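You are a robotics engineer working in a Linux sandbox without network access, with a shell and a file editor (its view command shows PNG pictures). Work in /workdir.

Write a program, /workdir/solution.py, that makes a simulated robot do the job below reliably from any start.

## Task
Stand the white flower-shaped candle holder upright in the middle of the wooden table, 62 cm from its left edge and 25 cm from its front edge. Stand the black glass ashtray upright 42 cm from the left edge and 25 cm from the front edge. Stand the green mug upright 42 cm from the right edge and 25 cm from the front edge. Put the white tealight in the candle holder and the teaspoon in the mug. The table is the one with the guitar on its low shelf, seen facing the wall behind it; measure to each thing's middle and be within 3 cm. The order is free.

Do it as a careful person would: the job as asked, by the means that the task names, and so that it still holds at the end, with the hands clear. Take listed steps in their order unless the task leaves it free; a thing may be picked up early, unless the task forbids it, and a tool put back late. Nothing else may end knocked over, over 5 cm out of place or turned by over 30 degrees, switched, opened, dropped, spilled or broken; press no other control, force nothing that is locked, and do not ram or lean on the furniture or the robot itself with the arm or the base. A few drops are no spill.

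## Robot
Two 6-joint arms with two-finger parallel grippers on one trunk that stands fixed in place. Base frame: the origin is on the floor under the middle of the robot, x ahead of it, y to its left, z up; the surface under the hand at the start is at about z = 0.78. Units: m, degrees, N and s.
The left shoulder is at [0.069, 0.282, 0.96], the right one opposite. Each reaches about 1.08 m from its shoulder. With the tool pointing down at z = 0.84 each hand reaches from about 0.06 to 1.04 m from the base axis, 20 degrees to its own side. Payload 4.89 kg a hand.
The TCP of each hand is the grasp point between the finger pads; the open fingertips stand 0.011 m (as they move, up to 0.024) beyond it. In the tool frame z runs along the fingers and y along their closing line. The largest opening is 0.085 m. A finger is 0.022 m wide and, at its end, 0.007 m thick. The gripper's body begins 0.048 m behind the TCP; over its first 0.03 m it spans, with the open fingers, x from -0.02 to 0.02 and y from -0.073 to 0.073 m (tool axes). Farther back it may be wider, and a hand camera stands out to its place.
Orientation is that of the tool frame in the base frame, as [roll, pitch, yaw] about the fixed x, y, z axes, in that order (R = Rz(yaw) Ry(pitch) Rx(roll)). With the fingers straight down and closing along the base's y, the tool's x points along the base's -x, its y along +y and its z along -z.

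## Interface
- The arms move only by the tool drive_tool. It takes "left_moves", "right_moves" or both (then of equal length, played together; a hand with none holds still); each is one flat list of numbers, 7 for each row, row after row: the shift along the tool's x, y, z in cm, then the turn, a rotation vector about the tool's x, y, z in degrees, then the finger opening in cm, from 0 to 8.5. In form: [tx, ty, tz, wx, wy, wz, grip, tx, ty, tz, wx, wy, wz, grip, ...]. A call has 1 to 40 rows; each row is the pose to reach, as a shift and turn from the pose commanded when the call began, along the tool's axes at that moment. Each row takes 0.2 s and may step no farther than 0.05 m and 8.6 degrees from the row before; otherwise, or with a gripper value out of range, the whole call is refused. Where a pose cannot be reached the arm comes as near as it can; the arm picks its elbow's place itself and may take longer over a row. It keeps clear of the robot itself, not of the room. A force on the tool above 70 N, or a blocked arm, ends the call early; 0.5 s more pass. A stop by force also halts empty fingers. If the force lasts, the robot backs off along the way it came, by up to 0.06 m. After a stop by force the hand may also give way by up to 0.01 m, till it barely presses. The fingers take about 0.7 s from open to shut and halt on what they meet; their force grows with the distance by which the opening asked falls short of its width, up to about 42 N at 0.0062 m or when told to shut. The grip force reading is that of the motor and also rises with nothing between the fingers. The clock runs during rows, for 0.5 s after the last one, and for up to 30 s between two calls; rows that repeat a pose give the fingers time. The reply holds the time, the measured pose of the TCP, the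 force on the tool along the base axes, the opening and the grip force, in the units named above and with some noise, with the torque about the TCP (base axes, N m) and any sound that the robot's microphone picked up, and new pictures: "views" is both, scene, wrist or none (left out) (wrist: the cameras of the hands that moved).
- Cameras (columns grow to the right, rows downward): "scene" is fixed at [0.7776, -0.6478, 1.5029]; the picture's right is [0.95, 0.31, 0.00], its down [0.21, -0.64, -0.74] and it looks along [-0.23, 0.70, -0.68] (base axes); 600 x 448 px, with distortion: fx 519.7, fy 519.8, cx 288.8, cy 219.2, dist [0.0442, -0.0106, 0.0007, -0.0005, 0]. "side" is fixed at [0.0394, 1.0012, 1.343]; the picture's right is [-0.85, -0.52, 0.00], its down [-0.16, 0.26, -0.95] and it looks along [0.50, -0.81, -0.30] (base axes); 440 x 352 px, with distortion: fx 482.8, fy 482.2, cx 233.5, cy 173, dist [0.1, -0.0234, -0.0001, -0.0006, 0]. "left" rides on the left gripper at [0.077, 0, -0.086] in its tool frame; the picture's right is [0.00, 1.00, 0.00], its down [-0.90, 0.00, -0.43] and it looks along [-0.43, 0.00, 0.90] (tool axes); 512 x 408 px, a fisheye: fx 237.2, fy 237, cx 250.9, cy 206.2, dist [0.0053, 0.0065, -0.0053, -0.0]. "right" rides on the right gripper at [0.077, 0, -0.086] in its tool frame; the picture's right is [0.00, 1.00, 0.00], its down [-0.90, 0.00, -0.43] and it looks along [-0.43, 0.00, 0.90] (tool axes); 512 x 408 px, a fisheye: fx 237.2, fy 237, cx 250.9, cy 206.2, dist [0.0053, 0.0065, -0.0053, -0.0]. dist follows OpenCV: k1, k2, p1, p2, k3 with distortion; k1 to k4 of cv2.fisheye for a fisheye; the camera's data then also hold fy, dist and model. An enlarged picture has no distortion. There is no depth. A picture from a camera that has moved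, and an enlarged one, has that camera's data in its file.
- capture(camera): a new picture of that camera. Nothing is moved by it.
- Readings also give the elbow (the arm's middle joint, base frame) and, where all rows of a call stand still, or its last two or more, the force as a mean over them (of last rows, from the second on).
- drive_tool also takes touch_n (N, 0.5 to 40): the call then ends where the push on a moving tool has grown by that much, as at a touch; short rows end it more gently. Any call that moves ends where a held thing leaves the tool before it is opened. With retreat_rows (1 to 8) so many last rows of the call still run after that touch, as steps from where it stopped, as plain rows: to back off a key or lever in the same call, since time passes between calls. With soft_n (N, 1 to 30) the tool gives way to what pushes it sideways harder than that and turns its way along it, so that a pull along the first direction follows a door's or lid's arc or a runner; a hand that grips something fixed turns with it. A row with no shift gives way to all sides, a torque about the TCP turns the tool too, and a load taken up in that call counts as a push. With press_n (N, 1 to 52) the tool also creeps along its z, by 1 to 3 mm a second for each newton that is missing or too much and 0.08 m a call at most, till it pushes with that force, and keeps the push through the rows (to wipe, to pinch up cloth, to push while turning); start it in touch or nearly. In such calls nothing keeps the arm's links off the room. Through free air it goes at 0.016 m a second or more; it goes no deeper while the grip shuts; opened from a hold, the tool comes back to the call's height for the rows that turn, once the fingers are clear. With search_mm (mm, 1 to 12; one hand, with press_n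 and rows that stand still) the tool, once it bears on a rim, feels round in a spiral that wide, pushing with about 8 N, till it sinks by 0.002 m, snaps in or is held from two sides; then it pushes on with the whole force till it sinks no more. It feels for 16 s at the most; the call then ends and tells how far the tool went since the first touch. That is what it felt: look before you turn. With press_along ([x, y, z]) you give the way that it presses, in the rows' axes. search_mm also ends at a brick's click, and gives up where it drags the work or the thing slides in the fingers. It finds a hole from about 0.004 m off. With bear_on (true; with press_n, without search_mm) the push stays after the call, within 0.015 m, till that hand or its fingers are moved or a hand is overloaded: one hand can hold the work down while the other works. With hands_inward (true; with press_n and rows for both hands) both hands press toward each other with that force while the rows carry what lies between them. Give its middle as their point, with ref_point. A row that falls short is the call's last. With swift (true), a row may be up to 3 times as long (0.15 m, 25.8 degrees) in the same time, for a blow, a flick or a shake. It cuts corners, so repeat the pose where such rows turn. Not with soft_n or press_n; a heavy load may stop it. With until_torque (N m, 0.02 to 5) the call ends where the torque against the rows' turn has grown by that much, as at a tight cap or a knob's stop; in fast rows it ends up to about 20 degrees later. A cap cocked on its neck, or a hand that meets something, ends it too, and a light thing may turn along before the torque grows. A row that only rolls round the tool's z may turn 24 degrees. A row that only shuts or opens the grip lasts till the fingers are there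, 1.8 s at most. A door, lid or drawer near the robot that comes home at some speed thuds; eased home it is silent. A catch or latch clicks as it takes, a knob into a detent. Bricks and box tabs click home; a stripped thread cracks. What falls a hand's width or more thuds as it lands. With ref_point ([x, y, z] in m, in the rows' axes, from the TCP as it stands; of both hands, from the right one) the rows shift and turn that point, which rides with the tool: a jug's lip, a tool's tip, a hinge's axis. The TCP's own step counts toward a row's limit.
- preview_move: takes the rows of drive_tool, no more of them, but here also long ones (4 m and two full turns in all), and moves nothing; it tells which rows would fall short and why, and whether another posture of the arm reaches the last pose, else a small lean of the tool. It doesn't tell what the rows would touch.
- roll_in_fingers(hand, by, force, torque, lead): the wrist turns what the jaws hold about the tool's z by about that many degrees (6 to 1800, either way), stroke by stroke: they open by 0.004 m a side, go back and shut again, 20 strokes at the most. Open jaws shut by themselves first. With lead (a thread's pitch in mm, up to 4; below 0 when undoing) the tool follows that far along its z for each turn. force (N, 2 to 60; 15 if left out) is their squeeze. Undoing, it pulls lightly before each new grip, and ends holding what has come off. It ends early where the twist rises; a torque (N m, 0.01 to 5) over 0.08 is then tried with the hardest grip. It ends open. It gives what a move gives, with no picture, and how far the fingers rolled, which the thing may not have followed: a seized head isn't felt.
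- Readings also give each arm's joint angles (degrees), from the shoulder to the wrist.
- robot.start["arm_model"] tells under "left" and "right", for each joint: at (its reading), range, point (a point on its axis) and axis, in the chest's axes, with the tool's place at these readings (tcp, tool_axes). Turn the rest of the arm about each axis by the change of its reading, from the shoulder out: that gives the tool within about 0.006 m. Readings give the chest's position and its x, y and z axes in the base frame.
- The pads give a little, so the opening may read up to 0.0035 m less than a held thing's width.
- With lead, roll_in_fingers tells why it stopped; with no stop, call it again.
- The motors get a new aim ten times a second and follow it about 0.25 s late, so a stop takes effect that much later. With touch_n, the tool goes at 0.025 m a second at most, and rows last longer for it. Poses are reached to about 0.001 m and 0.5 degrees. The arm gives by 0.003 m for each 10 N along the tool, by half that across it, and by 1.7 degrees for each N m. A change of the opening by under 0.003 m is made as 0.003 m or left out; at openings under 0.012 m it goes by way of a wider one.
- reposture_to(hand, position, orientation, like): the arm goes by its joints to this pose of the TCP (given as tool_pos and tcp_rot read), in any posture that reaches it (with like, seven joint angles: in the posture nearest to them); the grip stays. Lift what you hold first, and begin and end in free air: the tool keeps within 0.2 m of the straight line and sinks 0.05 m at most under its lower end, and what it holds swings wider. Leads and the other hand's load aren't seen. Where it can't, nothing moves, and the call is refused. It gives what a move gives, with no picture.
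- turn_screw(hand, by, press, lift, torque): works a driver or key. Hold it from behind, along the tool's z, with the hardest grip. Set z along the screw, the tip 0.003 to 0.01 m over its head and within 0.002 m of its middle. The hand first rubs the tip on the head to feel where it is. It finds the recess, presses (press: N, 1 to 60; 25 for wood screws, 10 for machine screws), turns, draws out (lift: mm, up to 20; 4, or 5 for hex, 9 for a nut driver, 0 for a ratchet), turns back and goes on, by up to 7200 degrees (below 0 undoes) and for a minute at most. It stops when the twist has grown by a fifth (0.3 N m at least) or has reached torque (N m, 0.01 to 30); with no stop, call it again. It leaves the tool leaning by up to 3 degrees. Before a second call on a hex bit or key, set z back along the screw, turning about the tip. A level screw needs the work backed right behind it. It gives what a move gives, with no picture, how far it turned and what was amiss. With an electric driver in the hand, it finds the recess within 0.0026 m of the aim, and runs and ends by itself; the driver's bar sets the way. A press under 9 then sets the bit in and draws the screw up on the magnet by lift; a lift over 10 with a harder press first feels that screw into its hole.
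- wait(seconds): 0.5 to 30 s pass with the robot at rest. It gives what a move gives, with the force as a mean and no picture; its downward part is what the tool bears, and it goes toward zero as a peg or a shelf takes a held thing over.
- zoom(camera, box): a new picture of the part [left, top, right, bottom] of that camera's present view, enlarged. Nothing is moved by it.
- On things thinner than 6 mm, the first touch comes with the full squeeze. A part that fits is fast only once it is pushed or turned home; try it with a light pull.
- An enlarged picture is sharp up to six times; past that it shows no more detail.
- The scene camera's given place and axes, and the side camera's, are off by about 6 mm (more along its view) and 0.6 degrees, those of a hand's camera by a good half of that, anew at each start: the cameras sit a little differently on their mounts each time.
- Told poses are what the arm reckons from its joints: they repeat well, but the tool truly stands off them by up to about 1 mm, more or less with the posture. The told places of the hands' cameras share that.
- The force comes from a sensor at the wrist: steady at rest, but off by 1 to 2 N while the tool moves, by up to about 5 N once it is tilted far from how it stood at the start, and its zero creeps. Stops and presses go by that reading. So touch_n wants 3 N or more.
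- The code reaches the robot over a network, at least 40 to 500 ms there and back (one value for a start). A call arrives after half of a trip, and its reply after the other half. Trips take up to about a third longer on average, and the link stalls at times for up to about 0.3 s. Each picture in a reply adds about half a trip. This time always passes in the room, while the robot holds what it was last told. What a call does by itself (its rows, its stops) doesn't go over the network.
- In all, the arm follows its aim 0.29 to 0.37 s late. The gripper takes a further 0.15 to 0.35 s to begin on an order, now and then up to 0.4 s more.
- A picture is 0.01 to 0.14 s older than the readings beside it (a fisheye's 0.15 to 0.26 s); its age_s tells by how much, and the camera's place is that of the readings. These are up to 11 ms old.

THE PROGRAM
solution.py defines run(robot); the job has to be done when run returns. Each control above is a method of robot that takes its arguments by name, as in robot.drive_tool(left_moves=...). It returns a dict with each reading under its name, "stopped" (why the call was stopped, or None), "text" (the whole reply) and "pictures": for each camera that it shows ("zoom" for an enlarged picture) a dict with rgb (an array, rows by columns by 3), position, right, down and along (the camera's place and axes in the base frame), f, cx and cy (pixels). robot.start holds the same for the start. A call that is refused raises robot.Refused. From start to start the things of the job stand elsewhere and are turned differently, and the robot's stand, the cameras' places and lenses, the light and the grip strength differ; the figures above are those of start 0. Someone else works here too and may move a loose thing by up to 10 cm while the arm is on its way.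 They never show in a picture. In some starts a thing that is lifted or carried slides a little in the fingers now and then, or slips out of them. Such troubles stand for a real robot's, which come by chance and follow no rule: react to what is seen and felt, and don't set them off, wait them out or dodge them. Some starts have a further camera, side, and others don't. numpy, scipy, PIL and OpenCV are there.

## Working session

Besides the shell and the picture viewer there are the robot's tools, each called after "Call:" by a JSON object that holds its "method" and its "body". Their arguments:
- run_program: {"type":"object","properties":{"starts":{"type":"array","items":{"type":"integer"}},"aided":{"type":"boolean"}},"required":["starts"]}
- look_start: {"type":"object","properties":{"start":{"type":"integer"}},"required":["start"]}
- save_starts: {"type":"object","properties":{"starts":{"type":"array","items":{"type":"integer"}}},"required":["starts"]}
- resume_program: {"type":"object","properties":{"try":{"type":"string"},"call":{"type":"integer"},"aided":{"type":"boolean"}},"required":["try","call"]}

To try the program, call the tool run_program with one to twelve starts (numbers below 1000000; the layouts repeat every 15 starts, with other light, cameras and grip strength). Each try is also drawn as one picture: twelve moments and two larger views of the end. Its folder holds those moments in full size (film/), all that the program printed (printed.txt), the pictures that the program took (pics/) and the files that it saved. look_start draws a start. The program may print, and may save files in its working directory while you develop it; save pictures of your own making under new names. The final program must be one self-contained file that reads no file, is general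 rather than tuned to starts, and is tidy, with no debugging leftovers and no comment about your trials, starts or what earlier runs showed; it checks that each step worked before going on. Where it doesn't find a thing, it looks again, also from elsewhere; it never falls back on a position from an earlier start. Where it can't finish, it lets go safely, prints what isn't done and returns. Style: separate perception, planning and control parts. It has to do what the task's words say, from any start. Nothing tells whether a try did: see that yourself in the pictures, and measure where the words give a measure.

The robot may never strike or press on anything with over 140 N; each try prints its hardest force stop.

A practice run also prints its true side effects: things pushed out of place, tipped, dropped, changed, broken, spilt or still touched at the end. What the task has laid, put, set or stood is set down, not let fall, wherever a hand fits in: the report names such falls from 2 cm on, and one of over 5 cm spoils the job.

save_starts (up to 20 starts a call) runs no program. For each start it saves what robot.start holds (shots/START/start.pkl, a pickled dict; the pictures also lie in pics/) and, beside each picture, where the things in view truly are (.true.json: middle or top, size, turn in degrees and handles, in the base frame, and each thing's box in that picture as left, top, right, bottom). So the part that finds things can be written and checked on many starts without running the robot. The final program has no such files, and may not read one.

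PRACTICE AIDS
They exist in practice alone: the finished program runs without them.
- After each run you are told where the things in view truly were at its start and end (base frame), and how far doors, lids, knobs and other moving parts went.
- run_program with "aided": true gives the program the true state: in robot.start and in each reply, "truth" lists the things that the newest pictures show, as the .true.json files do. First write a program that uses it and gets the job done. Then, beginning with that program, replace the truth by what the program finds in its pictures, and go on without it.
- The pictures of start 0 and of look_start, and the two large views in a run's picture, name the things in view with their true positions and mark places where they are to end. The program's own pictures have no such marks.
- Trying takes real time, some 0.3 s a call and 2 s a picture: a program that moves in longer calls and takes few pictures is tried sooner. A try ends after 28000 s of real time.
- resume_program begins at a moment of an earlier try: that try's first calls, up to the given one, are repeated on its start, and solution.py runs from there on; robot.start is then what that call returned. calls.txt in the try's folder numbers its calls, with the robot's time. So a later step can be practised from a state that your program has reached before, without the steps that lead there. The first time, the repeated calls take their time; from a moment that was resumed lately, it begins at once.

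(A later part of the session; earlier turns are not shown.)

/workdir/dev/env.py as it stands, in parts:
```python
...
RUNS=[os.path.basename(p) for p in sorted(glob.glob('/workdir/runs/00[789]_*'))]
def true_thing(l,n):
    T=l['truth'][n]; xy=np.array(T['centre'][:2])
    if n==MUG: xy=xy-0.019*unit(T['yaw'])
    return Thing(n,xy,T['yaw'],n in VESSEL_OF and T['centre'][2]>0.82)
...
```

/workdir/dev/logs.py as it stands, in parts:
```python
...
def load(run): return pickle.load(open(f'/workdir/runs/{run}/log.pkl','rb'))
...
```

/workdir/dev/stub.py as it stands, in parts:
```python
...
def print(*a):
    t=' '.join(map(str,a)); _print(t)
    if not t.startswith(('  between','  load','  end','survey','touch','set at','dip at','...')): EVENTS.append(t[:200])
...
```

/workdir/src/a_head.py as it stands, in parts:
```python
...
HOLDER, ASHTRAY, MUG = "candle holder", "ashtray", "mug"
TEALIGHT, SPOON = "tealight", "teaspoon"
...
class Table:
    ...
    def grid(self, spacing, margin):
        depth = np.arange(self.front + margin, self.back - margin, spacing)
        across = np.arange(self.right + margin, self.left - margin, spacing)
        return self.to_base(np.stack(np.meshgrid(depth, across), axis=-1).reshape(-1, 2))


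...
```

```bash
cd /workdir && cat src/d_ctl.py
```

```text
# ============================================================================
# Control
# ============================================================================

class Hand:
    """One arm with its gripper and camera."""

    MOST_ROWS = 40

    def __init__(self, robot, side):
        self.robot, self.side, self.arm = robot, side, Arm(side, robot.start)
        self.reading = robot.start
        self.asked_opening = FULL_OPENING
        self.held_width = None      # set while it holds something

    @property
    def pose(self):
        axes = Rotation.from_euler("xyz", self.reading[self.side + "_tcp_rot"], degrees=True).as_matrix()
        return self.arm.pose_of(np.array(self.reading[self.side + "_tool_pos"]), axes)

    @property
    def opening(self):
        return self.reading[self.side + "_finger_gap"]

    def picture(self):
        picture = self.robot.capture(camera=self.side)["pictures"][self.side]
        return View(picture, self.pose, self.opening)

    def enlarged(self, box):
        picture = self.robot.zoom(camera=self.side, box=box)["pictures"]["zoom"]
        return View(picture, self.pose, self.opening)

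    def send(self, poses, **options):
        here = self.pose
        axes = tool_axes(here)
        shifts = (poses[:, :3] - here[:3]) @ axes * 100
        turns = Rotation.from_matrix(axes.T @ tool_axes(poses)).as_rotvec(degrees=True)
        rows = np.column_stack([shifts, turns, np.full(len(poses), self.asked_opening * 100)])
        try:
            self.reading = self.robot.drive_tool(**{self.side + "_moves": rows.ravel().tolist()}, **options)
        except self.robot.Refused as refusal:
            raise Setback(f"the {self.side} arm refused a move: {refusal}") from refusal

    def follow(self, path, touch=None):
        """Go through the poses.  With touch (N) stop at a contact, and tell whether there was one."""
        options = {} if touch is None else {"touch_n": touch}
        path = in_steps([self.pose, *path], 0.045, 8.0)
        while len(path):
            part, path = path[:self.MOST_ROWS], path[self.MOST_ROWS:]
            self.send(part, **options)
            self.check_hold()
            if self.reading["stopped"]:
                if touch is None:
                    raise Setback(f"the {self.side} arm was stopped: {self.reading['stopped']}")
                return True
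            error = self.pose - part[-1]
            if length(error[:3]) > 0.01 or length(error[3:]) > 5:
                raise Setback(f"the {self.side} arm fell short of its pose")
            if len(path):
                path = in_steps([self.pose, *path], 0.045, 8.0)
        return False

    def go(self, pose, step=0.02):
        self.follow(in_steps([self.pose, pose], step))

    def feel(self, pose, step=0.005, force=5.0):
        """Go toward a pose until something resists; True if the resistance is real and ends the way."""
        stopped_at = None
        while self.follow(in_steps([self.pose, pose], step), force):
            if stopped_at is not None and length(self.pose[:3] - stopped_at[:3]) < 0.002:
                return True
            stopped_at, step, force = self.pose, min(step, 0.002), min(force, 3.5)
        return False

    def set_opening(self, opening):
        self.asked_opening = opening
        self.send(self.pose[None])

    def grasp(self, name, widths):
        self.set_opening(0.0)
        if not widths[0] <= self.opening <= widths[1]:
            raise Setback(f"the fingers shut to {self.opening * 1000:.0f} mm, which is no hold on the {name}")
        self.held_width = self.opening

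    def release(self, opening):
        self.held_width = None
        self.set_opening(opening)

    def check_hold(self):
        if self.held_width is None:
            return
        if "left the tool" in (self.reading["stopped"] or "") or self.opening < 0.4 * self.held_width:
            self.held_width = None
            raise Setback(f"the thing slipped out of the {self.side} hand")


class Job:
    MOST_ROUNDS = 24

    def __init__(self, robot):
        self.hands = {side: Hand(robot, side) for side in SIDES}
        self.planner = Planner({side: hand.arm for side, hand in self.hands.items()})
        self.eyes = Eyes(robot.start, self.hands)
        self.world = None

    def run(self):
        for _ in range(self.MOST_ROUNDS):
            self.survey()
            move = self.planner.next_move(self.world)
            if move is None:
                break
            try:
                self.perform(move)
            except Setback as setback:
                print(f"{move.thing.name}: {setback}")
                self.recover(self.hands[move.arm.side])
        for hand in self.hands.values():
            self.travel(hand, hand.arm.rest)
        self.report()

    def report(self):
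        undone = [name for name in ORDER if not self.planner.is_done(self.world, name, TOLERANCE)]
        print("Not done: " + ", ".join(undone) if undone else "The table is laid.")

    def travel(self, hand, pose):
        hand.follow(self.planner.travel_path(hand.arm, hand.pose, pose))

    def survey(self):
        table = self.world.table if self.world else self.eyes.first_table()
        for hand in self.hands.values():
            hand.asked_opening = FULL_OPENING
            self.travel(hand, self.planner.lookout(table, hand.arm))
        self.world = self.eyes.survey(self.world)

    def perform(self, move):
        hand = self.hands[move.arm.side]
        idle = self.hands[self.planner.other(move.arm).side]
        self.travel(idle, idle.arm.rest)
        move = self.approach(hand, move)
        self.take(hand, move)
        move = self.carry(hand, move)
        if move.into == MUG:
            self.dip_spoon(hand, move)
        else:
            self.set_down(hand, move)

    def approach(self, hand, move):
        """Hover over the thing and look again, until it is where the grip expects it."""
        hand.asked_opening = move.grips.opening
        for _ in range(5):
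            hover = hover_over(hand.arm, move.pick_pose, move.grips.run_up)
            if length(hover[:3] - hand.pose[:3]) > 0.15:
                self.travel(hand, hover)
            else:
                hand.go(hover)
            self.world = self.eyes.close_look(hand, self.world, move.thing.name)
            earlier, move = move, self.planner.revised(self.world, move, hand.pose)
            if move is None:
                raise Setback("it can no longer be taken as planned")
            change = move.pick_pose - earlier.pick_pose
            if length(change[:3]) < 0.015 and length(change[3:]) < 10:
                return move
        raise Setback("it does not stay in one place")

    def take(self, hand, move):
        pose = move.pick_pose
        hand.go(backed_off(pose, move.grips.run_up))
        self.eyes.last_look(hand, self.world, move)
        if move.thing.name in VESSEL_OF:
            self.reach_to_table(hand, move)
        elif hand.feel(pose):
            raise Setback("the fingers met something on the way in")
        self.eyes.check_between_fingers(hand, self.world, move)
        hand.grasp(move.thing.name, move.grips.width)

    def reach_to_table(self, hand, move):
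        """Lower the open fingers round a flat thing until they touch the table, then ease off."""
        pose = move.pick_pose
        if hand.feel(shifted(pose, UP * 0.006)):
            raise Setback("the fingers met something on the way in")
        hand.feel(shifted(pose, -UP * 0.012), 0.002, 3.5)
        touch = hand.pose
        print('touch', touch[2]-pose[2])
        hand.go(pose)

    def carry(self, hand, move):
        for _ in range(3):
            hand.go(move.path[0], 0.008)
            self.eyes.check_load(hand, self.world, move)
            hand.follow(move.path[1:])
            self.world = self.eyes.close_look(hand, self.world, move.into, held=move.thing.name)
            if not move.into:
                return move
            target = self.world.things[move.into].xy
            if length(target - move.target) < 0.015:
                return replace(move, target=target)
            move = self.planner.rerouted(self.world, move)
            if move is None:
                raise Setback("its vessel is out of reach now")
        raise Setback("its vessel does not stay in one place")

    def set_down(self, hand, move):
        pose = move.place_pose
        hand.go(shifted(pose, UP * (hand.pose[2] - pose[2])), 0.012)
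        hand.feel(shifted(pose, -UP * 0.012), 0.002, 3.0)
        print('set at', hand.pose[2]-pose[2], hand.opening-hand.held_width)
        self.eyes.check_load(hand, self.world, move)
        hand.release(move.grips.opening)
        hand.go(backed_off(hand.pose, move.grips.run_up), 0.012)

    def dip_spoon(self, hand, move):
        hold = SpoonHold.of(move)
        hand.follow(spoon_swing(hold, hand.pose, move.target, move.yaw))
        self.eyes.check_load(hand, self.world, move)
        _, inside, bottom = spoon_dip(hold, move.target, move.yaw)
        if hand.feel(inside, force=3.5):
            raise Setback("the spoon met the mug's rim")
        hand.feel(shifted(bottom, UP * 0.012), force=3.5)
        hand.feel(shifted(bottom, -UP * 0.008), 0.002, 3.0)
        print('dip at', hand.pose[2]-bottom[2])
        self.eyes.check_load(hand, self.world, move)
        hand.release(0.022)
        hand.go(backed_off(hand.pose, 0.05), 0.008)

    def recover(self, hand):
        if hand.held_width is not None:
            hand.feel(shifted(hand.pose, -UP * 0.2), 0.003, 3.0)
        hand.release(max(hand.opening, 0.03) if hand.opening < 0.03 else FULL_OPENING)
        hand.go(backed_off(hand.pose, 0.06), 0.012)


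def run(robot):
    Job(robot).run()
```

```bash
cd /workdir && sed -n 305,325p src/c_plan.py; for f in dev/stub.py dev/env.py dev/logs.py dev/tclose.py dev/calls.py dev/tplan.py dev/lib0.py dev/lib1.py; do echo "#### $f"; cat $f; done; ls runs | head -50
```

```text
def access_cost(arm, poses, grips, around):
    """The cost of getting the hand to poses and away again; endless where it cannot."""
    near, hover = backed_off(poses, grips.run_up), hover_over(arm, poses, grips.run_up)
    stages = np.stack([poses, shifted(poses, UP * CARRY_HEIGHT), near, (near + hover) / 2, hover])
    spare = arm.spare_reach(stages)
    roll = np.abs(arm.posture(poses)["roll"])
    cost = around.crowding(arm.body(stages, grips.opening)).max(axis=0)
    cost = cost + np.maximum(1 - spare[:3].min(axis=0) / 0.04, 0) + (roll / 170) ** 6
    return np.where(spare.min(axis=0) < 0, np.inf, cost)


@dataclass
class Move:
    """Take a thing with one arm and bring it to a spot on the table or into its vessel."""
    thing: Thing
    arm: Arm
    grips: Grips
    grip: np.ndarray        # the chosen hand pose, counted from the thing
    target: np.ndarray
    turn: float             # by which the thing is turned on the way
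#### dev/stub.py


# ---- practice stand-in for perception
import pickle
NAMES={'tealight holder':HOLDER,'glass ashtray':ASHTRAY,'mug':MUG,'unlit tealight':TEALIGHT,'teaspoon':SPOON}
LOG=[]; CALLS=[]; TRUTH={}
class Spy:
    def __init__(s,r): s._r=r; s.Refused=r.Refused; s.start=r.start; s.note(r.start)
    def note(s,rep):
        for t in rep.get('truth') or []:
            k=NAMES.get(t['name'],t['name']); o=TRUTH.get(k)
            if o and 'centre' in t and 'size' in t and k not in HELD and np.linalg.norm(np.subtract(o['centre'],t['centre']))>0.006: print('  MOVED',k,o['centre'],t['centre'],o['yaw'],t['yaw'],t['tilt'],'t',rep.get('time'))
            TRUTH[k]=t
    def __getattr__(s,n):
        def f(**kw):
            rep=getattr(s._r,n)(**kw); s.note(rep); CALLS.append((n,{k:v for k,v in rep.items() if k not in('pictures','truth','arm_model')},{k:TRUTH[k] for k in NAMES.values() if k in TRUTH}))
            if n=='drive_tool' and rep['stopped'] and 'as much as was asked' not in rep['stopped']: print('  STOP',rep['time'],rep['stopped'])
            if n=='drive_tool':
                for l in rep['text'].split('\n'):
                    if 'sound' in l or 'short' in l or 'heard' in l: print('  TEXT',rep['time'],l)
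            return rep
        return f
HELD=set(); EVENTS=[]
_print=print
def print(*a):
    t=' '.join(map(str,a)); _print(t)
    if not t.startswith(('  between','  load','  end','survey','touch','set at','dip at','...')): EVENTS.append(t[:200])
class View:
    def __init__(s,picture,pose,opening): s.picture,s.pose,s.opening=picture,pose,opening
def logv(tag,hand,v):
    LOG.append(dict(tag=tag,side=hand.side,picture=v.picture,pose=v.pose,opening=v.opening,truth=dict(TRUTH),time=hand.reading['time']))
def proj(pic,P):
    d=np.asarray(P)-pic['position']; x,y,z=d@np.array(pic['right']),d@np.array(pic['down']),d@np.array(pic['along'])
    r=np.hypot(x,y)+1e-12; t=np.arctan2(r,z); return np.array([pic['f']*x/r*t+pic['cx'],pic['f']*y/r*t+pic['cy']])
class Eyes:
    def __init__(s,start,hands): s.hands=hands; s.n=0
    def first_table(s):
        c=TRUTH['guitar table']['top']; return Table(0,c[0]-0.25,c[0]+0.25,c[1]-0.622,c[1]+0.622)
    def world(s):
        t=s.first_table(); w=World(t); c=TRUTH['guitar table']['top']
        for n in NAMES.values():
            T=TRUTH[n]; xy=np.array(T['centre'][:2])
            if n==MUG: xy=xy-0.019*unit(T['yaw'])
            w.things[n]=Thing(n,xy,T['yaw'],n in VESSEL_OF and T['centre'][2]>0.82 and length(xy-w.things[VESSEL_OF[n]].xy)<0.04)
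            if n==SPOON and w.things[n].inside: w.things[n].xy=w.things[MUG].xy
        w.clutter=np.array([[c[0]+0.176,c[1]-0.25,0.845,0.05],[c[0]+0.16,c[1]-0.33,0.845,0.015]])
        return w
    def survey(s,world):
        s.n+=1
        for h in s.hands.values():
            v=h.picture(); logv('survey',h,v)
            for n in NAMES.values():
                c=np.array(TRUTH[n]['centre']); cy=TRUTH['guitar table']['top'][1]
                if (c[1]>cy)==(h.side=='left') and (s.n==1 or n in HELD):
                    u=proj(v.picture,c); half=237*0.11/length(c-v.picture['position'])
                    logv('survey_zoom:'+n,h,h.enlarged([int(max(u[0]-half,0)),int(max(u[1]-half,0)),int(min(u[0]+half,512)),int(min(u[1]+half,408))]))
        HELD.clear()
        print('survey',s.hands['left'].reading['time'],{n[:6]:(TRUTH[n]['centre'],TRUTH[n]['tilt']) for n in NAMES.values()})
        return s.world()
    def close_look(s,hand,world,name,held=None):
        logv(('carry:' if held else 'hover:')+str(name),hand,hand.picture())
        if held: s.rel(hand,held,'end'); w=s.world(); w.things[held]=world.things[held]; return w
        return s.world()
    def rel(s,hand,n,tag):
        T=TRUTH[n]; R=tool_axes(hand.pose); f=lambda p:np.round(R.T@(np.array(p)-hand.pose[:3])*1000).astype(int).tolist()
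        print(f"  {tag} {n} {hand.side} t={hand.reading['time']} in hand",f(T['centre']),[f(p) for p in T.get('handles',[])],'tilt',T['tilt'],'relyaw',round(wrap(T['yaw']-hand.pose[3])),'gap',hand.opening,'F',hand.reading[hand.side+'_wrist_force'])
    def last_look(s,hand,world,move):
        logv('runup:'+move.thing.name,hand,hand.picture())
        if length(s.world().things[move.thing.name].xy-move.thing.xy)>0.008: raise Setback('it has been moved')
    def check_between_fingers(s,hand,world,move):
        logv('between:'+move.thing.name,hand,hand.picture()); s.rel(hand,move.thing.name,'between'); HELD.add(move.thing.name)
    def check_load(s,hand,world,move):
        logv('load:'+move.thing.name,hand,hand.picture()); s.rel(hand,move.thing.name,'load')
def run(robot):
    try: Job(Spy(robot)).run()
    finally:
        pickle.dump(LOG,open('log.pkl','wb')); pickle.dump(CALLS,open('calls.pkl','wb')); _print('\n'.join(EVENTS))
#### dev/env.py
import sys,pickle,glob,time,os
sys.path.insert(0,'/workdir/dev')
from logs import *
for f in ('a_head','b_see','c_plan'): exec(compile(open(f'/workdir/src/{f}.py').read(),f,'exec'))
RUNS=[os.path.basename(p) for p in sorted(glob.glob('/workdir/runs/00[789]_*'))]
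def true_thing(l,n):
    T=l['truth'][n]; xy=np.array(T['centre'][:2])
    if n==MUG: xy=xy-0.019*unit(T['yaw'])
    return Thing(n,xy,T['yaw'],n in VESSEL_OF and T['centre'][2]>0.82)
def true_table(l):
    c=l['truth']['guitar table']['top']; return Table(0,c[0]-0.25,c[0]+0.25,c[1]-0.622,c[1]+0.622)
def view_of(l,err=np.zeros(3),hand=True):
    v=View(l['picture'],l['pose'],l['opening'],err)
    if hand: v.blank_hand()
    return v
def calib(L):
    return {s:mount_error(view_of([l for l in L if l['tag']=='survey' and l['side']==s][0],hand=False))[0] for s in SIDES}
def shown(v):
    im=v.picture['rgb'].copy(); m=np.isnan(v.colours[...,0]); im[m]=im[m]//2+np.array([0,60,60],np.uint8); return im
def draw(im,v,pts,col=(0,255,0)):
    for u in v.pixels(pts): 
        if abs(u).max()<5000: cv2.circle(im,(int(u[0]*8),int(u[1]*8)),5,col,-1,cv2.LINE_AA,3)
#### dev/logs.py
import pickle,glob,sys,numpy as np,cv2
sys.path.insert(0,'/workdir'); sys.path.insert(0,'/workdir/dev')
from mont import mont
def load(run): return pickle.load(open(f'/workdir/runs/{run}/log.pkl','rb'))
def grid(ims,out,cols,scale=1,labels=None):
    ims=[cv2.resize(np.ascontiguousarray(i),None,fx=scale,fy=scale,interpolation=cv2.INTER_AREA if scale<1 else cv2.INTER_CUBIC) for i in ims]
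    ims=[np.dstack([i]*3) if i.ndim==2 else i for i in ims]
    h=max(i.shape[0] for i in ims); w=max(i.shape[1] for i in ims); rows=-(-len(ims)//cols)
    M=np.zeros((rows*h,cols*w,3),np.uint8)
    for k,i in enumerate(ims):
        y,x=k//cols*h,k%cols*w; M[y:y+i.shape[0],x:x+i.shape[1]]=i
        if labels: cv2.putText(M,str(labels[k]),(x+3,y+12),0,0.42,(255,255,0),1,cv2.LINE_AA)
    cv2.imwrite('/workdir/v/'+out,M[...,::-1])
#### dev/tclose.py
exec(open('/workdir/dev/env.py').read())
from collections import defaultdict
R=defaultdict(list)
for r in RUNS:
    L=load(r); C=calib(L)
    for l in L:
        kind,_,n=l['tag'].partition(':')
        if kind not in('hover','runup','carry') or n=='None': continue
        T=true_thing(l,n); spots=true_table(l).grid(0.008,0.0); spots=spots[length(spots-T.xy)<0.17]
        for mode,e in (('raw',np.zeros(3)),('cal',C[l['side']]),('cal2',C[l['side']]-[-0.0004,0,0.0027])):
            v=view_of(l,e).without([true_thing(l,o) for o in ORDER if o!=n and not(kind=='carry' and o in VESSEL_OF)])
            S=sorted(search(v,n,spots),key=lambda s:-s[1])
            if not S: print('none',r,l['tag']); continue
            s,m=S[0]; d=turned(s.xy-T.xy,-l['pose'][3])*1000; false=max([x[1] for x in S if length(x[0].xy-T.xy)>0.03],default=0)
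            R[kind,n,mode].append([*d,m,false,wrap(s.heading-T.heading) if n==SPOON else 0])
            if mode=='cal2' and (length(d)>5 or m<0.55): print(r,l['tag'],np.round(d),round(m,2),l['truth'][n]['tilt'])
for k in sorted(R):
    a=np.array(R[k]); print(*k,len(a),'mean',np.round(a[:,:2].mean(0),1),'sd',np.round(a[:,:2].std(0),1),'max',round(length(a[:,:2]).max(),1),'match',np.round([a[:,2].min(),np.median(a[:,2])],2),'false',round(a[:,3].max(),2),'hd',round(abs(a[:,4]).max(),1))
#### dev/calls.py
import pickle,sys,numpy as np
from scipy.spatial.transform import Rotation as R
run,name,side,t0,t1=sys.argv[1],sys.argv[2],sys.argv[3],float(sys.argv[4]),float(sys.argv[5])
for n,r,T in pickle.load(open(f'/workdir/runs/{run}/calls.pkl','rb')):
    if n!='drive_tool' or not t0<=r['time']<=t1: continue
    p=np.array(r[side+'_tool_pos']); M=R.from_euler('xyz',r[side+'_tcp_rot'],degrees=True).as_matrix(); t=T[name]
    print(r['time'],np.round(p,3).tolist(),'gap',r[side+'_finger_gap'],'gf',r[side+'_finger_force'],'F',r[side+'_wrist_force'],'obj',t['centre'],t['yaw'],t['tilt'],'rel',np.round(M.T@(t['centre']-p)*1000).astype(int).tolist(),(r['stopped'] or '')[:70])
#### dev/tplan.py
import pickle,json,glob,sys,time
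exec(open('src/a_head.py').read()+open('src/c_plan.py').read())
NAMES={'tealight holder':HOLDER,'glass ashtray':ASHTRAY,'mug':MUG,'unlit tealight':TEALIGHT,'teaspoon':SPOON}
def world_of(i):
    T={}
    for f in glob.glob(f'shots/{i}/pics/*.true.json'):
        for t in json.load(open(f))['things']: T[t['name']]=t
    c=T['guitar table']['top']; w=World(Table(0,c[0]-0.25,c[0]+0.25,c[1]-0.622,c[1]+0.622))
    for k,n in NAMES.items():
        xy=np.array(T[k]['centre'][:2]); 
        if n==MUG: xy=xy-0.019*unit(T[k]['yaw'])
        w.things[n]=Thing(n,xy,T[k]['yaw'])
    w.clutter=np.array([[c[0]+0.176,c[1]-0.25,0.845,0.05],[c[0]+0.16,c[1]-0.33,0.845,0.015]])
    return w
def simulate(P,w,verbose=True):
    out=[]
    for k in range(10):
        t=time.time(); m=P.next_move(w)
        if m is None: break
        path=m.path
        out.append(f"{m.thing.name[:6]}:{m.arm.side[0]} c{m.cost:.1f} yaw{m.grip[3]:.0f} ln{length(m.grip[4:]):.0f} t{m.turn:.0f} h{(path[:,2].max()-m.pick_pose[2])*100:.1f} {time.time()-t:.1f}s")
        w=m.outcome(w)
    return all(P.is_done(w,n) for n in ORDER),out
if __name__=='__main__':
  for i in range(15):
    s=pickle.load(open(f'shots/{i}/start.pkl','rb'))
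    arms={k:Arm(k,s) for k in SIDES}; P=Planner(arms)
    if 0:
        for k,a in arms.items():
            p=a.pose_of(s[k+'_tool_pos'],Rotation.from_euler('xyz',s[k+'_tcp_rot'],degrees=True).as_matrix()); po=a.posture(p)
            print(vars(a),p,po['roll'],po['span'],a.span(s[k+'_joint angles'][3]),s[k+'_joint angles'])
    ok,out=simulate(P,world_of(i)); print(i,ok,' | '.join(out))
#### dev/lib0.py
import numpy as np, cv2, pickle, time
from scipy.spatial.transform import Rotation as Rot
def rot_of(rpy): return Rot.from_euler('xyz',rpy,degrees=True).as_matrix()
def Rz(a): return Rot.from_euler('z',a,degrees=True).as_matrix()
def Ry(a): return Rot.from_euler('y',a,degrees=True).as_matrix()
def Rx(a): return Rot.from_euler('x',a,degrees=True).as_matrix()
DOWN=np.diag([-1.,1,-1])
CAM=np.array([0.077,0,-0.086]); ALONG=np.array([-0.43,0,0.903])
class B:
    def __init__(s,robot):
        s.r=robot; s.last=robot.start; s.grip={'left':8.5,'right':8.5}; s.truth={}; s.up(robot.start); s.log=[]
    def up(s,rep):
        if 'left_tool_pos' in rep: s.last=rep
        for t in rep.get('truth',[]) or []:
            if isinstance(t,dict): s.truth[t['name']]=t
        return rep
    def pose(s,h): return np.array(s.last[h+'_tool_pos']),rot_of(s.last[h+'_tcp_rot'])
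    def rows(s,h,way,step=0.04,ang=8,grip=None):
        p0,R0=s.pose(h); rows=[]; pa,Ra=p0,R0
        g=s.grip[h] if grip is None else grip
        for p,R in way:
            p=np.array(p,float); R=Ra if R is None else R
            w=Rot.from_matrix(Ra.T@R).as_rotvec()
            n=max(1,int(np.ceil(max(np.linalg.norm(p-pa)/step,np.degrees(np.linalg.norm(w))/ang))))
            for k in range(1,n+1):
                pk=pa+(p-pa)*k/n; Rk=Ra@Rot.from_rotvec(w*k/n).as_matrix()
                rows.append((pk,Rk,g))
            pa,Ra=p,R
        return rows
    def go(s,h,*way,step=0.04,ang=8,grip=None,hold=0,**kw):
        rows=s.rows(h,way,step,ang,grip); rows+= [rows[-1]]*hold
        if grip is not None: s.grip[h]=grip
        while rows:
            part,rows=rows[:40],rows[40:]
            p0,R0=s.pose(h); flat=[]
            for p,R,g in part:
                flat+=list(R0.T@(p-p0)*100)+list(Rot.from_matrix(R0.T@R).as_rotvec(degrees=True))+[g]
            rep=s.up(s.r.drive_tool(**{h+'_moves':[float(x) for x in flat]},**kw))
            if rep['stopped']: break
        return rep
    def fingers(s,h,g,hold=0,**kw):
        s.grip[h]=g
        return s.up(s.r.drive_tool(**{h+'_moves':[0,0,0,0,0,0,g]*(1+hold)},**kw))
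    def show(s,h,tag=''):
        l=s.last; print(tag,'t',l['time'],'p',l[h+'_tool_pos'],l[h+'_tcp_rot'],'F',l[h+'_wrist_force'],'T',l[h+'_ft_torque'],'gap',l[h+'_finger_gap'],'gf',l[h+'_finger_force'],'stop',(l['stopped'] or '')[:60])
    def cap(s,cam,tag=''):
        rep=s.up(s.r.capture(camera=cam)); p=rep['pictures'][cam]; s.log.append((tag,cam,p,{k:v for k,v in s.last.items() if k not in('pictures','arm_model')},dict(s.truth))); return p
    def zoom(s,cam,pic,P,half,tag=''):
        u,v=project(pic,np.array(P)[None])[0]; H,W=pic['rgb'].shape[:2]
        rep=s.up(s.r.zoom(camera=cam,box=[int(max(0,u-half)),int(max(0,v-half)),int(min(W,u+half)),int(min(H,v+half))])); p=rep['pictures']['zoom']
        s.log.append((tag,'zoom',p,{k:v for k,v in s.last.items() if k not in('pictures','arm_model')},dict(s.truth))); return p
    def save(s): pickle.dump(s.log,open('log.pkl','wb'))
def project(pic,P):
    d=np.asarray(P)-pic['position']; x,y,z=d@np.array(pic['right']),d@np.array(pic['down']),d@np.array(pic['along'])
    fy=pic.get('fy',pic['f']); m=pic.get('model'); k=pic.get('dist')
    if m=='fisheye':
        r=np.hypot(x,y)+1e-12; t=np.arctan2(r,z); td=t*(1+k[0]*t**2+k[1]*t**4+k[2]*t**6+k[3]*t**8); a,b=x/r*td,y/r*td
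    else:
        a,b=x/z,y/z
        if k is not None:
            r2=a*a+b*b; g=1+k[0]*r2+k[1]*r2**2+k[4]*r2**3
            a,b=a*g+2*k[2]*a*b+k[3]*(r2+2*a*a),b*g+k[2]*(r2+2*b*b)+2*k[3]*a*b
    return np.stack([pic['f']*a+pic['cx'],fy*b+pic['cy']],-1)
def look_pose(target,dist,R):
    "tcp position so that the hand camera with tool orientation R looks at target from dist"
    return np.array(target)-R@ALONG*dist-R@CAM
#### dev/lib1.py
UP=np.array([0,0,1.])
def orient(yaw,lean=(0,0)):
    "lean: horizontal vector (deg) toward which the fingers point"
    return Rot.from_rotvec([lean[1],-lean[0],0],degrees=True).as_matrix()@Rz(yaw)@DOWN
def unit(a): return np.array([np.cos(np.radians(a)),np.sin(np.radians(a))])
def tr(b,*names):
    b.cap('scene'); 
    for n in names: t=b.truth[n]; print('    truth',n,t['centre'],t['yaw'],t['tilt'],t['foot_top_z'],t.get('handles',''))
def snap(b,P,tag,half=45,cam='side'):
    pic=b.cap(cam,tag+'_full'); b.zoom(cam,pic,P,half,tag+'_z')
def weigh(b,h,tag):
    b.up(b.r.wait(seconds=0.5)); b.show(h,tag)
002_start0
003_start0
004_start0
005_start0
006_start0
007_start0
008_start1
008_start2
008_start3
008_start4
009_start10
009_start11
009_start12
009_start13
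009_start14
009_start5
009_start6
009_start7
009_start8
009_start9
010_start0
010_start10
010_start13
010_start4
011_start14
011_start19
011_start4
011_start5
011_start6
011_start8
```

View /workdir/start0/pics/000_scene.png

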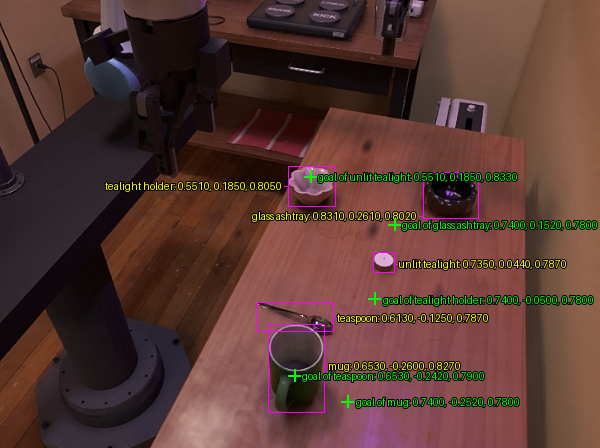

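```bash
cd /workdir && cat > dev/s1.py <<'E'
exec(open('/workdir/dev/env.py').read())
ims=[];lab=[]
for r in [RUNS[0],RUNS[3],RUNS[8]]:
    L=load(r); S=[l for l in L if l['tag']=='survey']
    print(r,len(L),[l['tag'] for l in L][:40])
    for l in S[:2]+S[-2:]:
        ims.append(l['picture']['rgb']); lab.append(r+l['side'])
grid(ims,'s1.png',4,0.95,lab)
print({k:(v if k!='rgb' else v.shape) for k,v in L[0]['picture'].items()})
z=[l for l in L if l['tag'].startswith('survey_zoom')][0]
print({k:(v if k!='rgb' else v.shape) for k,v in z['picture'].items()})
print(L[0]['truth'].keys())
E
python3 dev/s1.py
```

```text
007_start0 48 ['survey', 'survey_zoom:candle holder', 'survey_zoom:ashtray', 'survey_zoom:tealight', 'survey', 'survey_zoom:mug', 'survey_zoom:teaspoon', 'hover:ashtray', 'between:ashtray', 'load:ashtray', 'carry:None', 'load:ashtray', 'survey', 'survey_zoom:ashtray', 'survey', 'hover:mug', 'between:mug', 'load:mug', 'carry:None', 'load:mug', 'survey', 'survey', 'survey_zoom:mug', 'hover:teaspoon', 'between:teaspoon', 'load:teaspoon', 'carry:mug', 'load:teaspoon', 'load:teaspoon', 'survey', 'survey', 'survey_zoom:teaspoon', 'hover:candle holder', 'between:candle holder', 'load:candle holder', 'carry:None', 'load:candle holder', 'survey', 'survey_zoom:candle holder', 'survey']
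008_start3 51 ['survey', 'survey_zoom:candle holder', 'survey_zoom:ashtray', 'survey_zoom:tealight', 'survey_zoom:teaspoon', 'survey', 'survey_zoom:mug', 'hover:mug', 'between:mug', 'load:mug', 'carry:None', 'load:mug', 'survey', 'survey', 'survey_zoom:mug', 'hover:teaspoon', 'between:teaspoon', 'load:teaspoon', 'carry:mug', 'load:teaspoon', 'load:teaspoon', 'survey', 'survey', 'survey_zoom:teaspoon', 'hover:candle holder', 'survey', 'survey', 'hover:candle holder', 'between:candle holder', 'load:candle holder', 'carry:None', 'load:candle holder', 'survey', 'survey_zoom:candle holder', 'survey', 'hover:tealight', 'between:tealight', 'load:tealight', 'carry:candle holder', 'load:tealight']
009_start13 53 ['survey', 'survey_zoom:candle holder', 'survey_zoom:ashtray', 'survey_zoom:tealight', 'survey', 'survey_zoom:mug', 'survey_zoom:teaspoon', 'hover:candle holder', 'runup:candle holder', 'between:candle holder', 'load:candle holder', 'carry:None', 'load:candle holder', 'survey', 'survey_zoom:candle holder', 'survey', 'hover:ashtray', 'runup:ashtray', 'between:ashtray', 'load:ashtray', 'carry:None', 'load:ashtray', 'survey', 'survey_zoom:ashtray', 'survey', 'hover:mug', 'runup:mug', 'between:mug', 'load:mug', 'carry:None', 'load:mug', 'survey', 'survey', 'survey_zoom:mug', 'hover:tealight', 'runup:tealight', 'between:tealight', 'load:tealight', 'carry:candle holder', 'load:tealight']
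{'position': array([0.5365, 0.2196, 1.2476]), 'right': array([-0.0013,  1.    , -0.0035]), 'down': array([0.7921, 0.0032, 0.6104]), 'along': array([ 0.6104, -0.0019, -0.7921]), 'f': 237.2, 'cx': 250.9, 'cy': 206.2, 'fy': 237.0, 'dist': array([ 0.0053,  0.0065, -0.0053, -0.    ]), 'model': 'fisheye', 'age_s': 0.235, 'rgb': (408, 512, 3)}
{'position': array([0.5365, 0.2196, 1.2476]), 'right': array([-0.0014,  1.    , -0.0035]), 'down': array([0.7921, 0.0033, 0.6104]), 'along': array([ 0.6104, -0.0019, -0.7921]), 'f': 721.0, 'cx': 349.3, 'cy': 705.9, 'age_s': 0.227, 'rgb': (512, 512, 3)}
dict_keys(['candle holder', 'guitar table', 'ashtray', 'mug', 'tealight', 'teaspoon'])
```

View /workdir/v/s1.png

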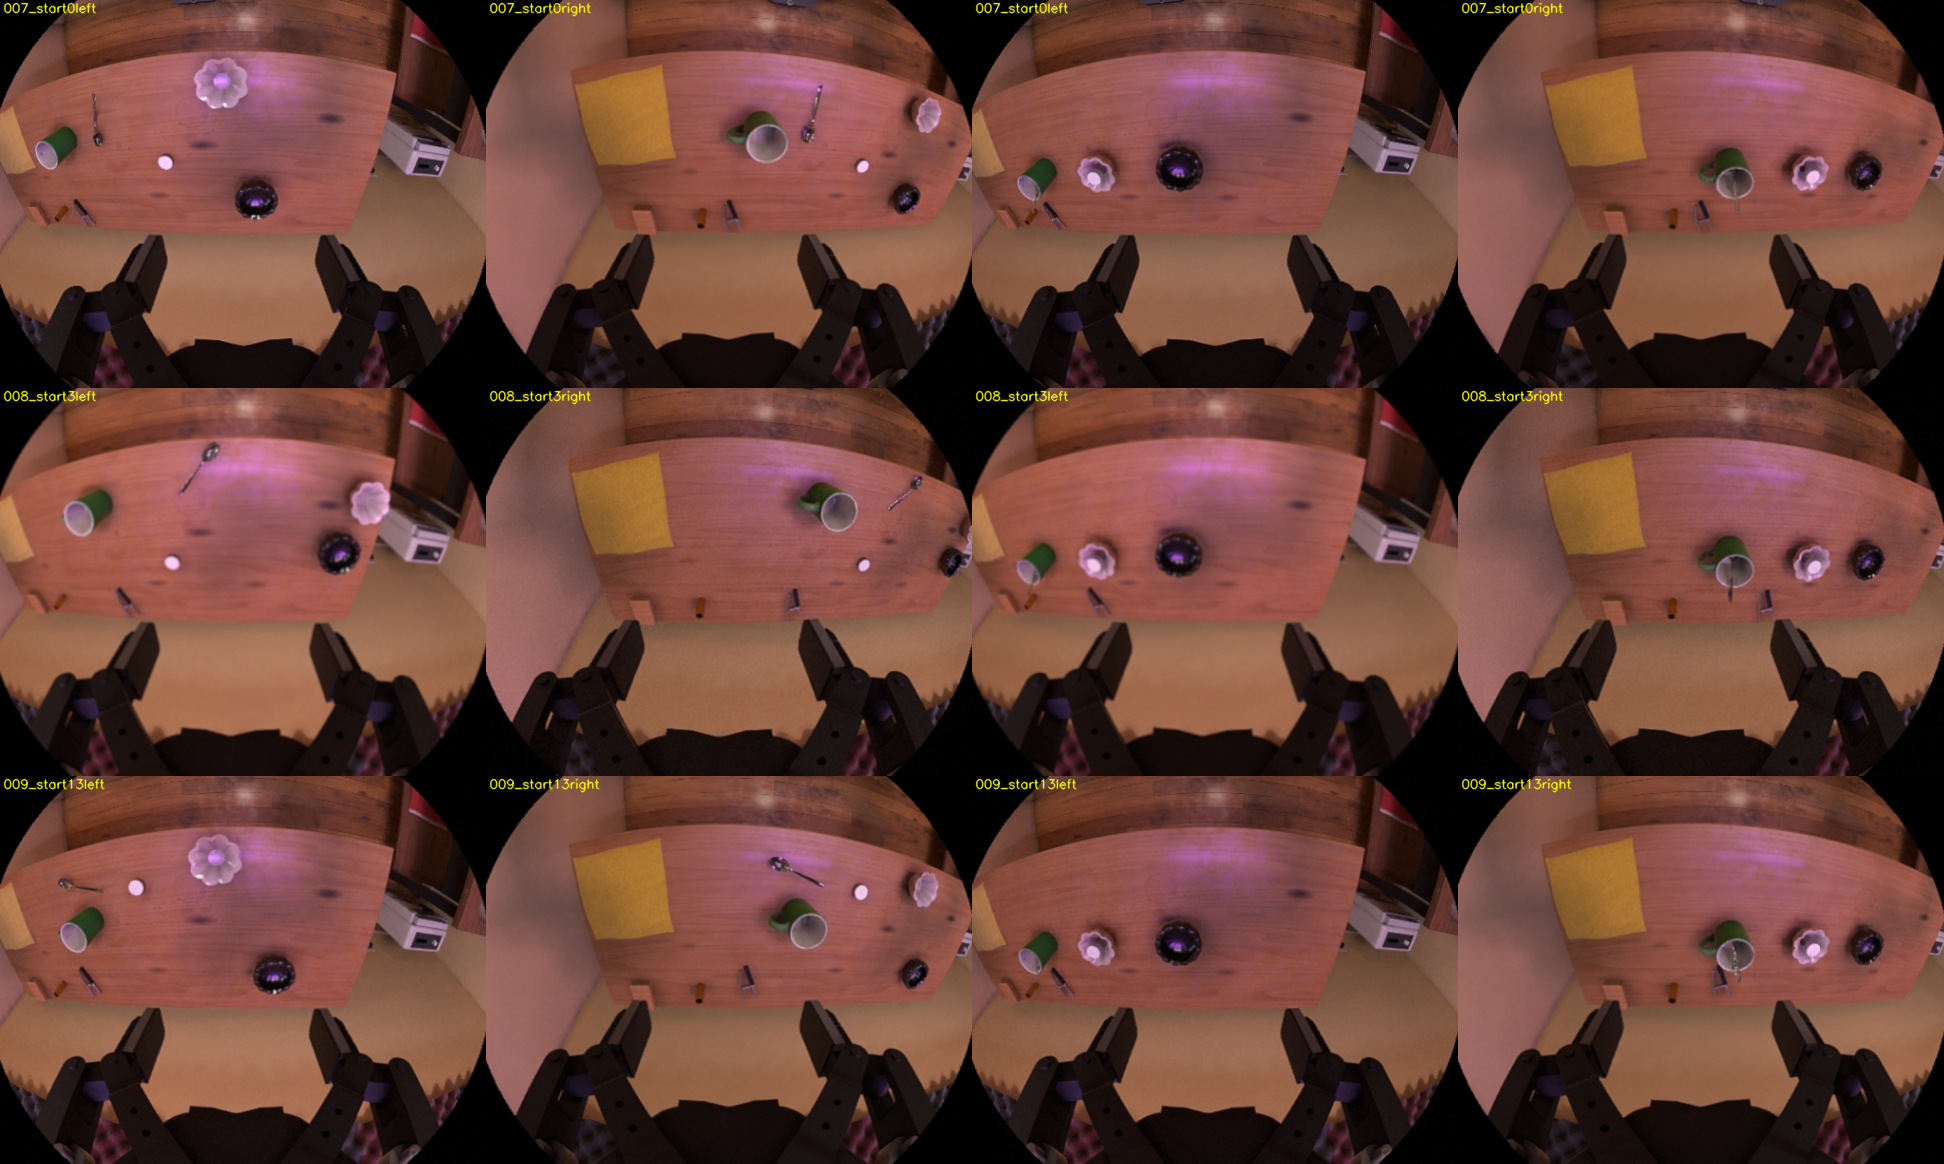

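```bash
cd /workdir && cat > dev/s2.py <<'E'
exec(open('/workdir/dev/env.py').read())
ims=[];lab=[]
for r in RUNS:
    L=load(r)
    for n in (SPOON,TEALIGHT):
        Z=[l for l in L if l['tag']=='survey_zoom:'+n and true_thing(l,n).inside]
        if Z: ims.append(cv2.resize(Z[-1]['picture']['rgb'],(512,512))); lab.append(r+' '+str(Z[-1]['truth'][n]['tilt'])+' '+str(Z[-1]['truth'][n]['centre'][2]))
for r in RUNS[:3]:
    L=load(r)
    for n in (MUG,HOLDER):
        Z=[l for l in L if l['tag']=='survey_zoom:'+n]
        ims.append(cv2.resize(Z[-1]['picture']['rgb'],(512,512))); lab.append(r)
grid(ims,'s2.png',7,0.55,lab)
E
python3 dev/s2.py
```

```text
(no output)
```

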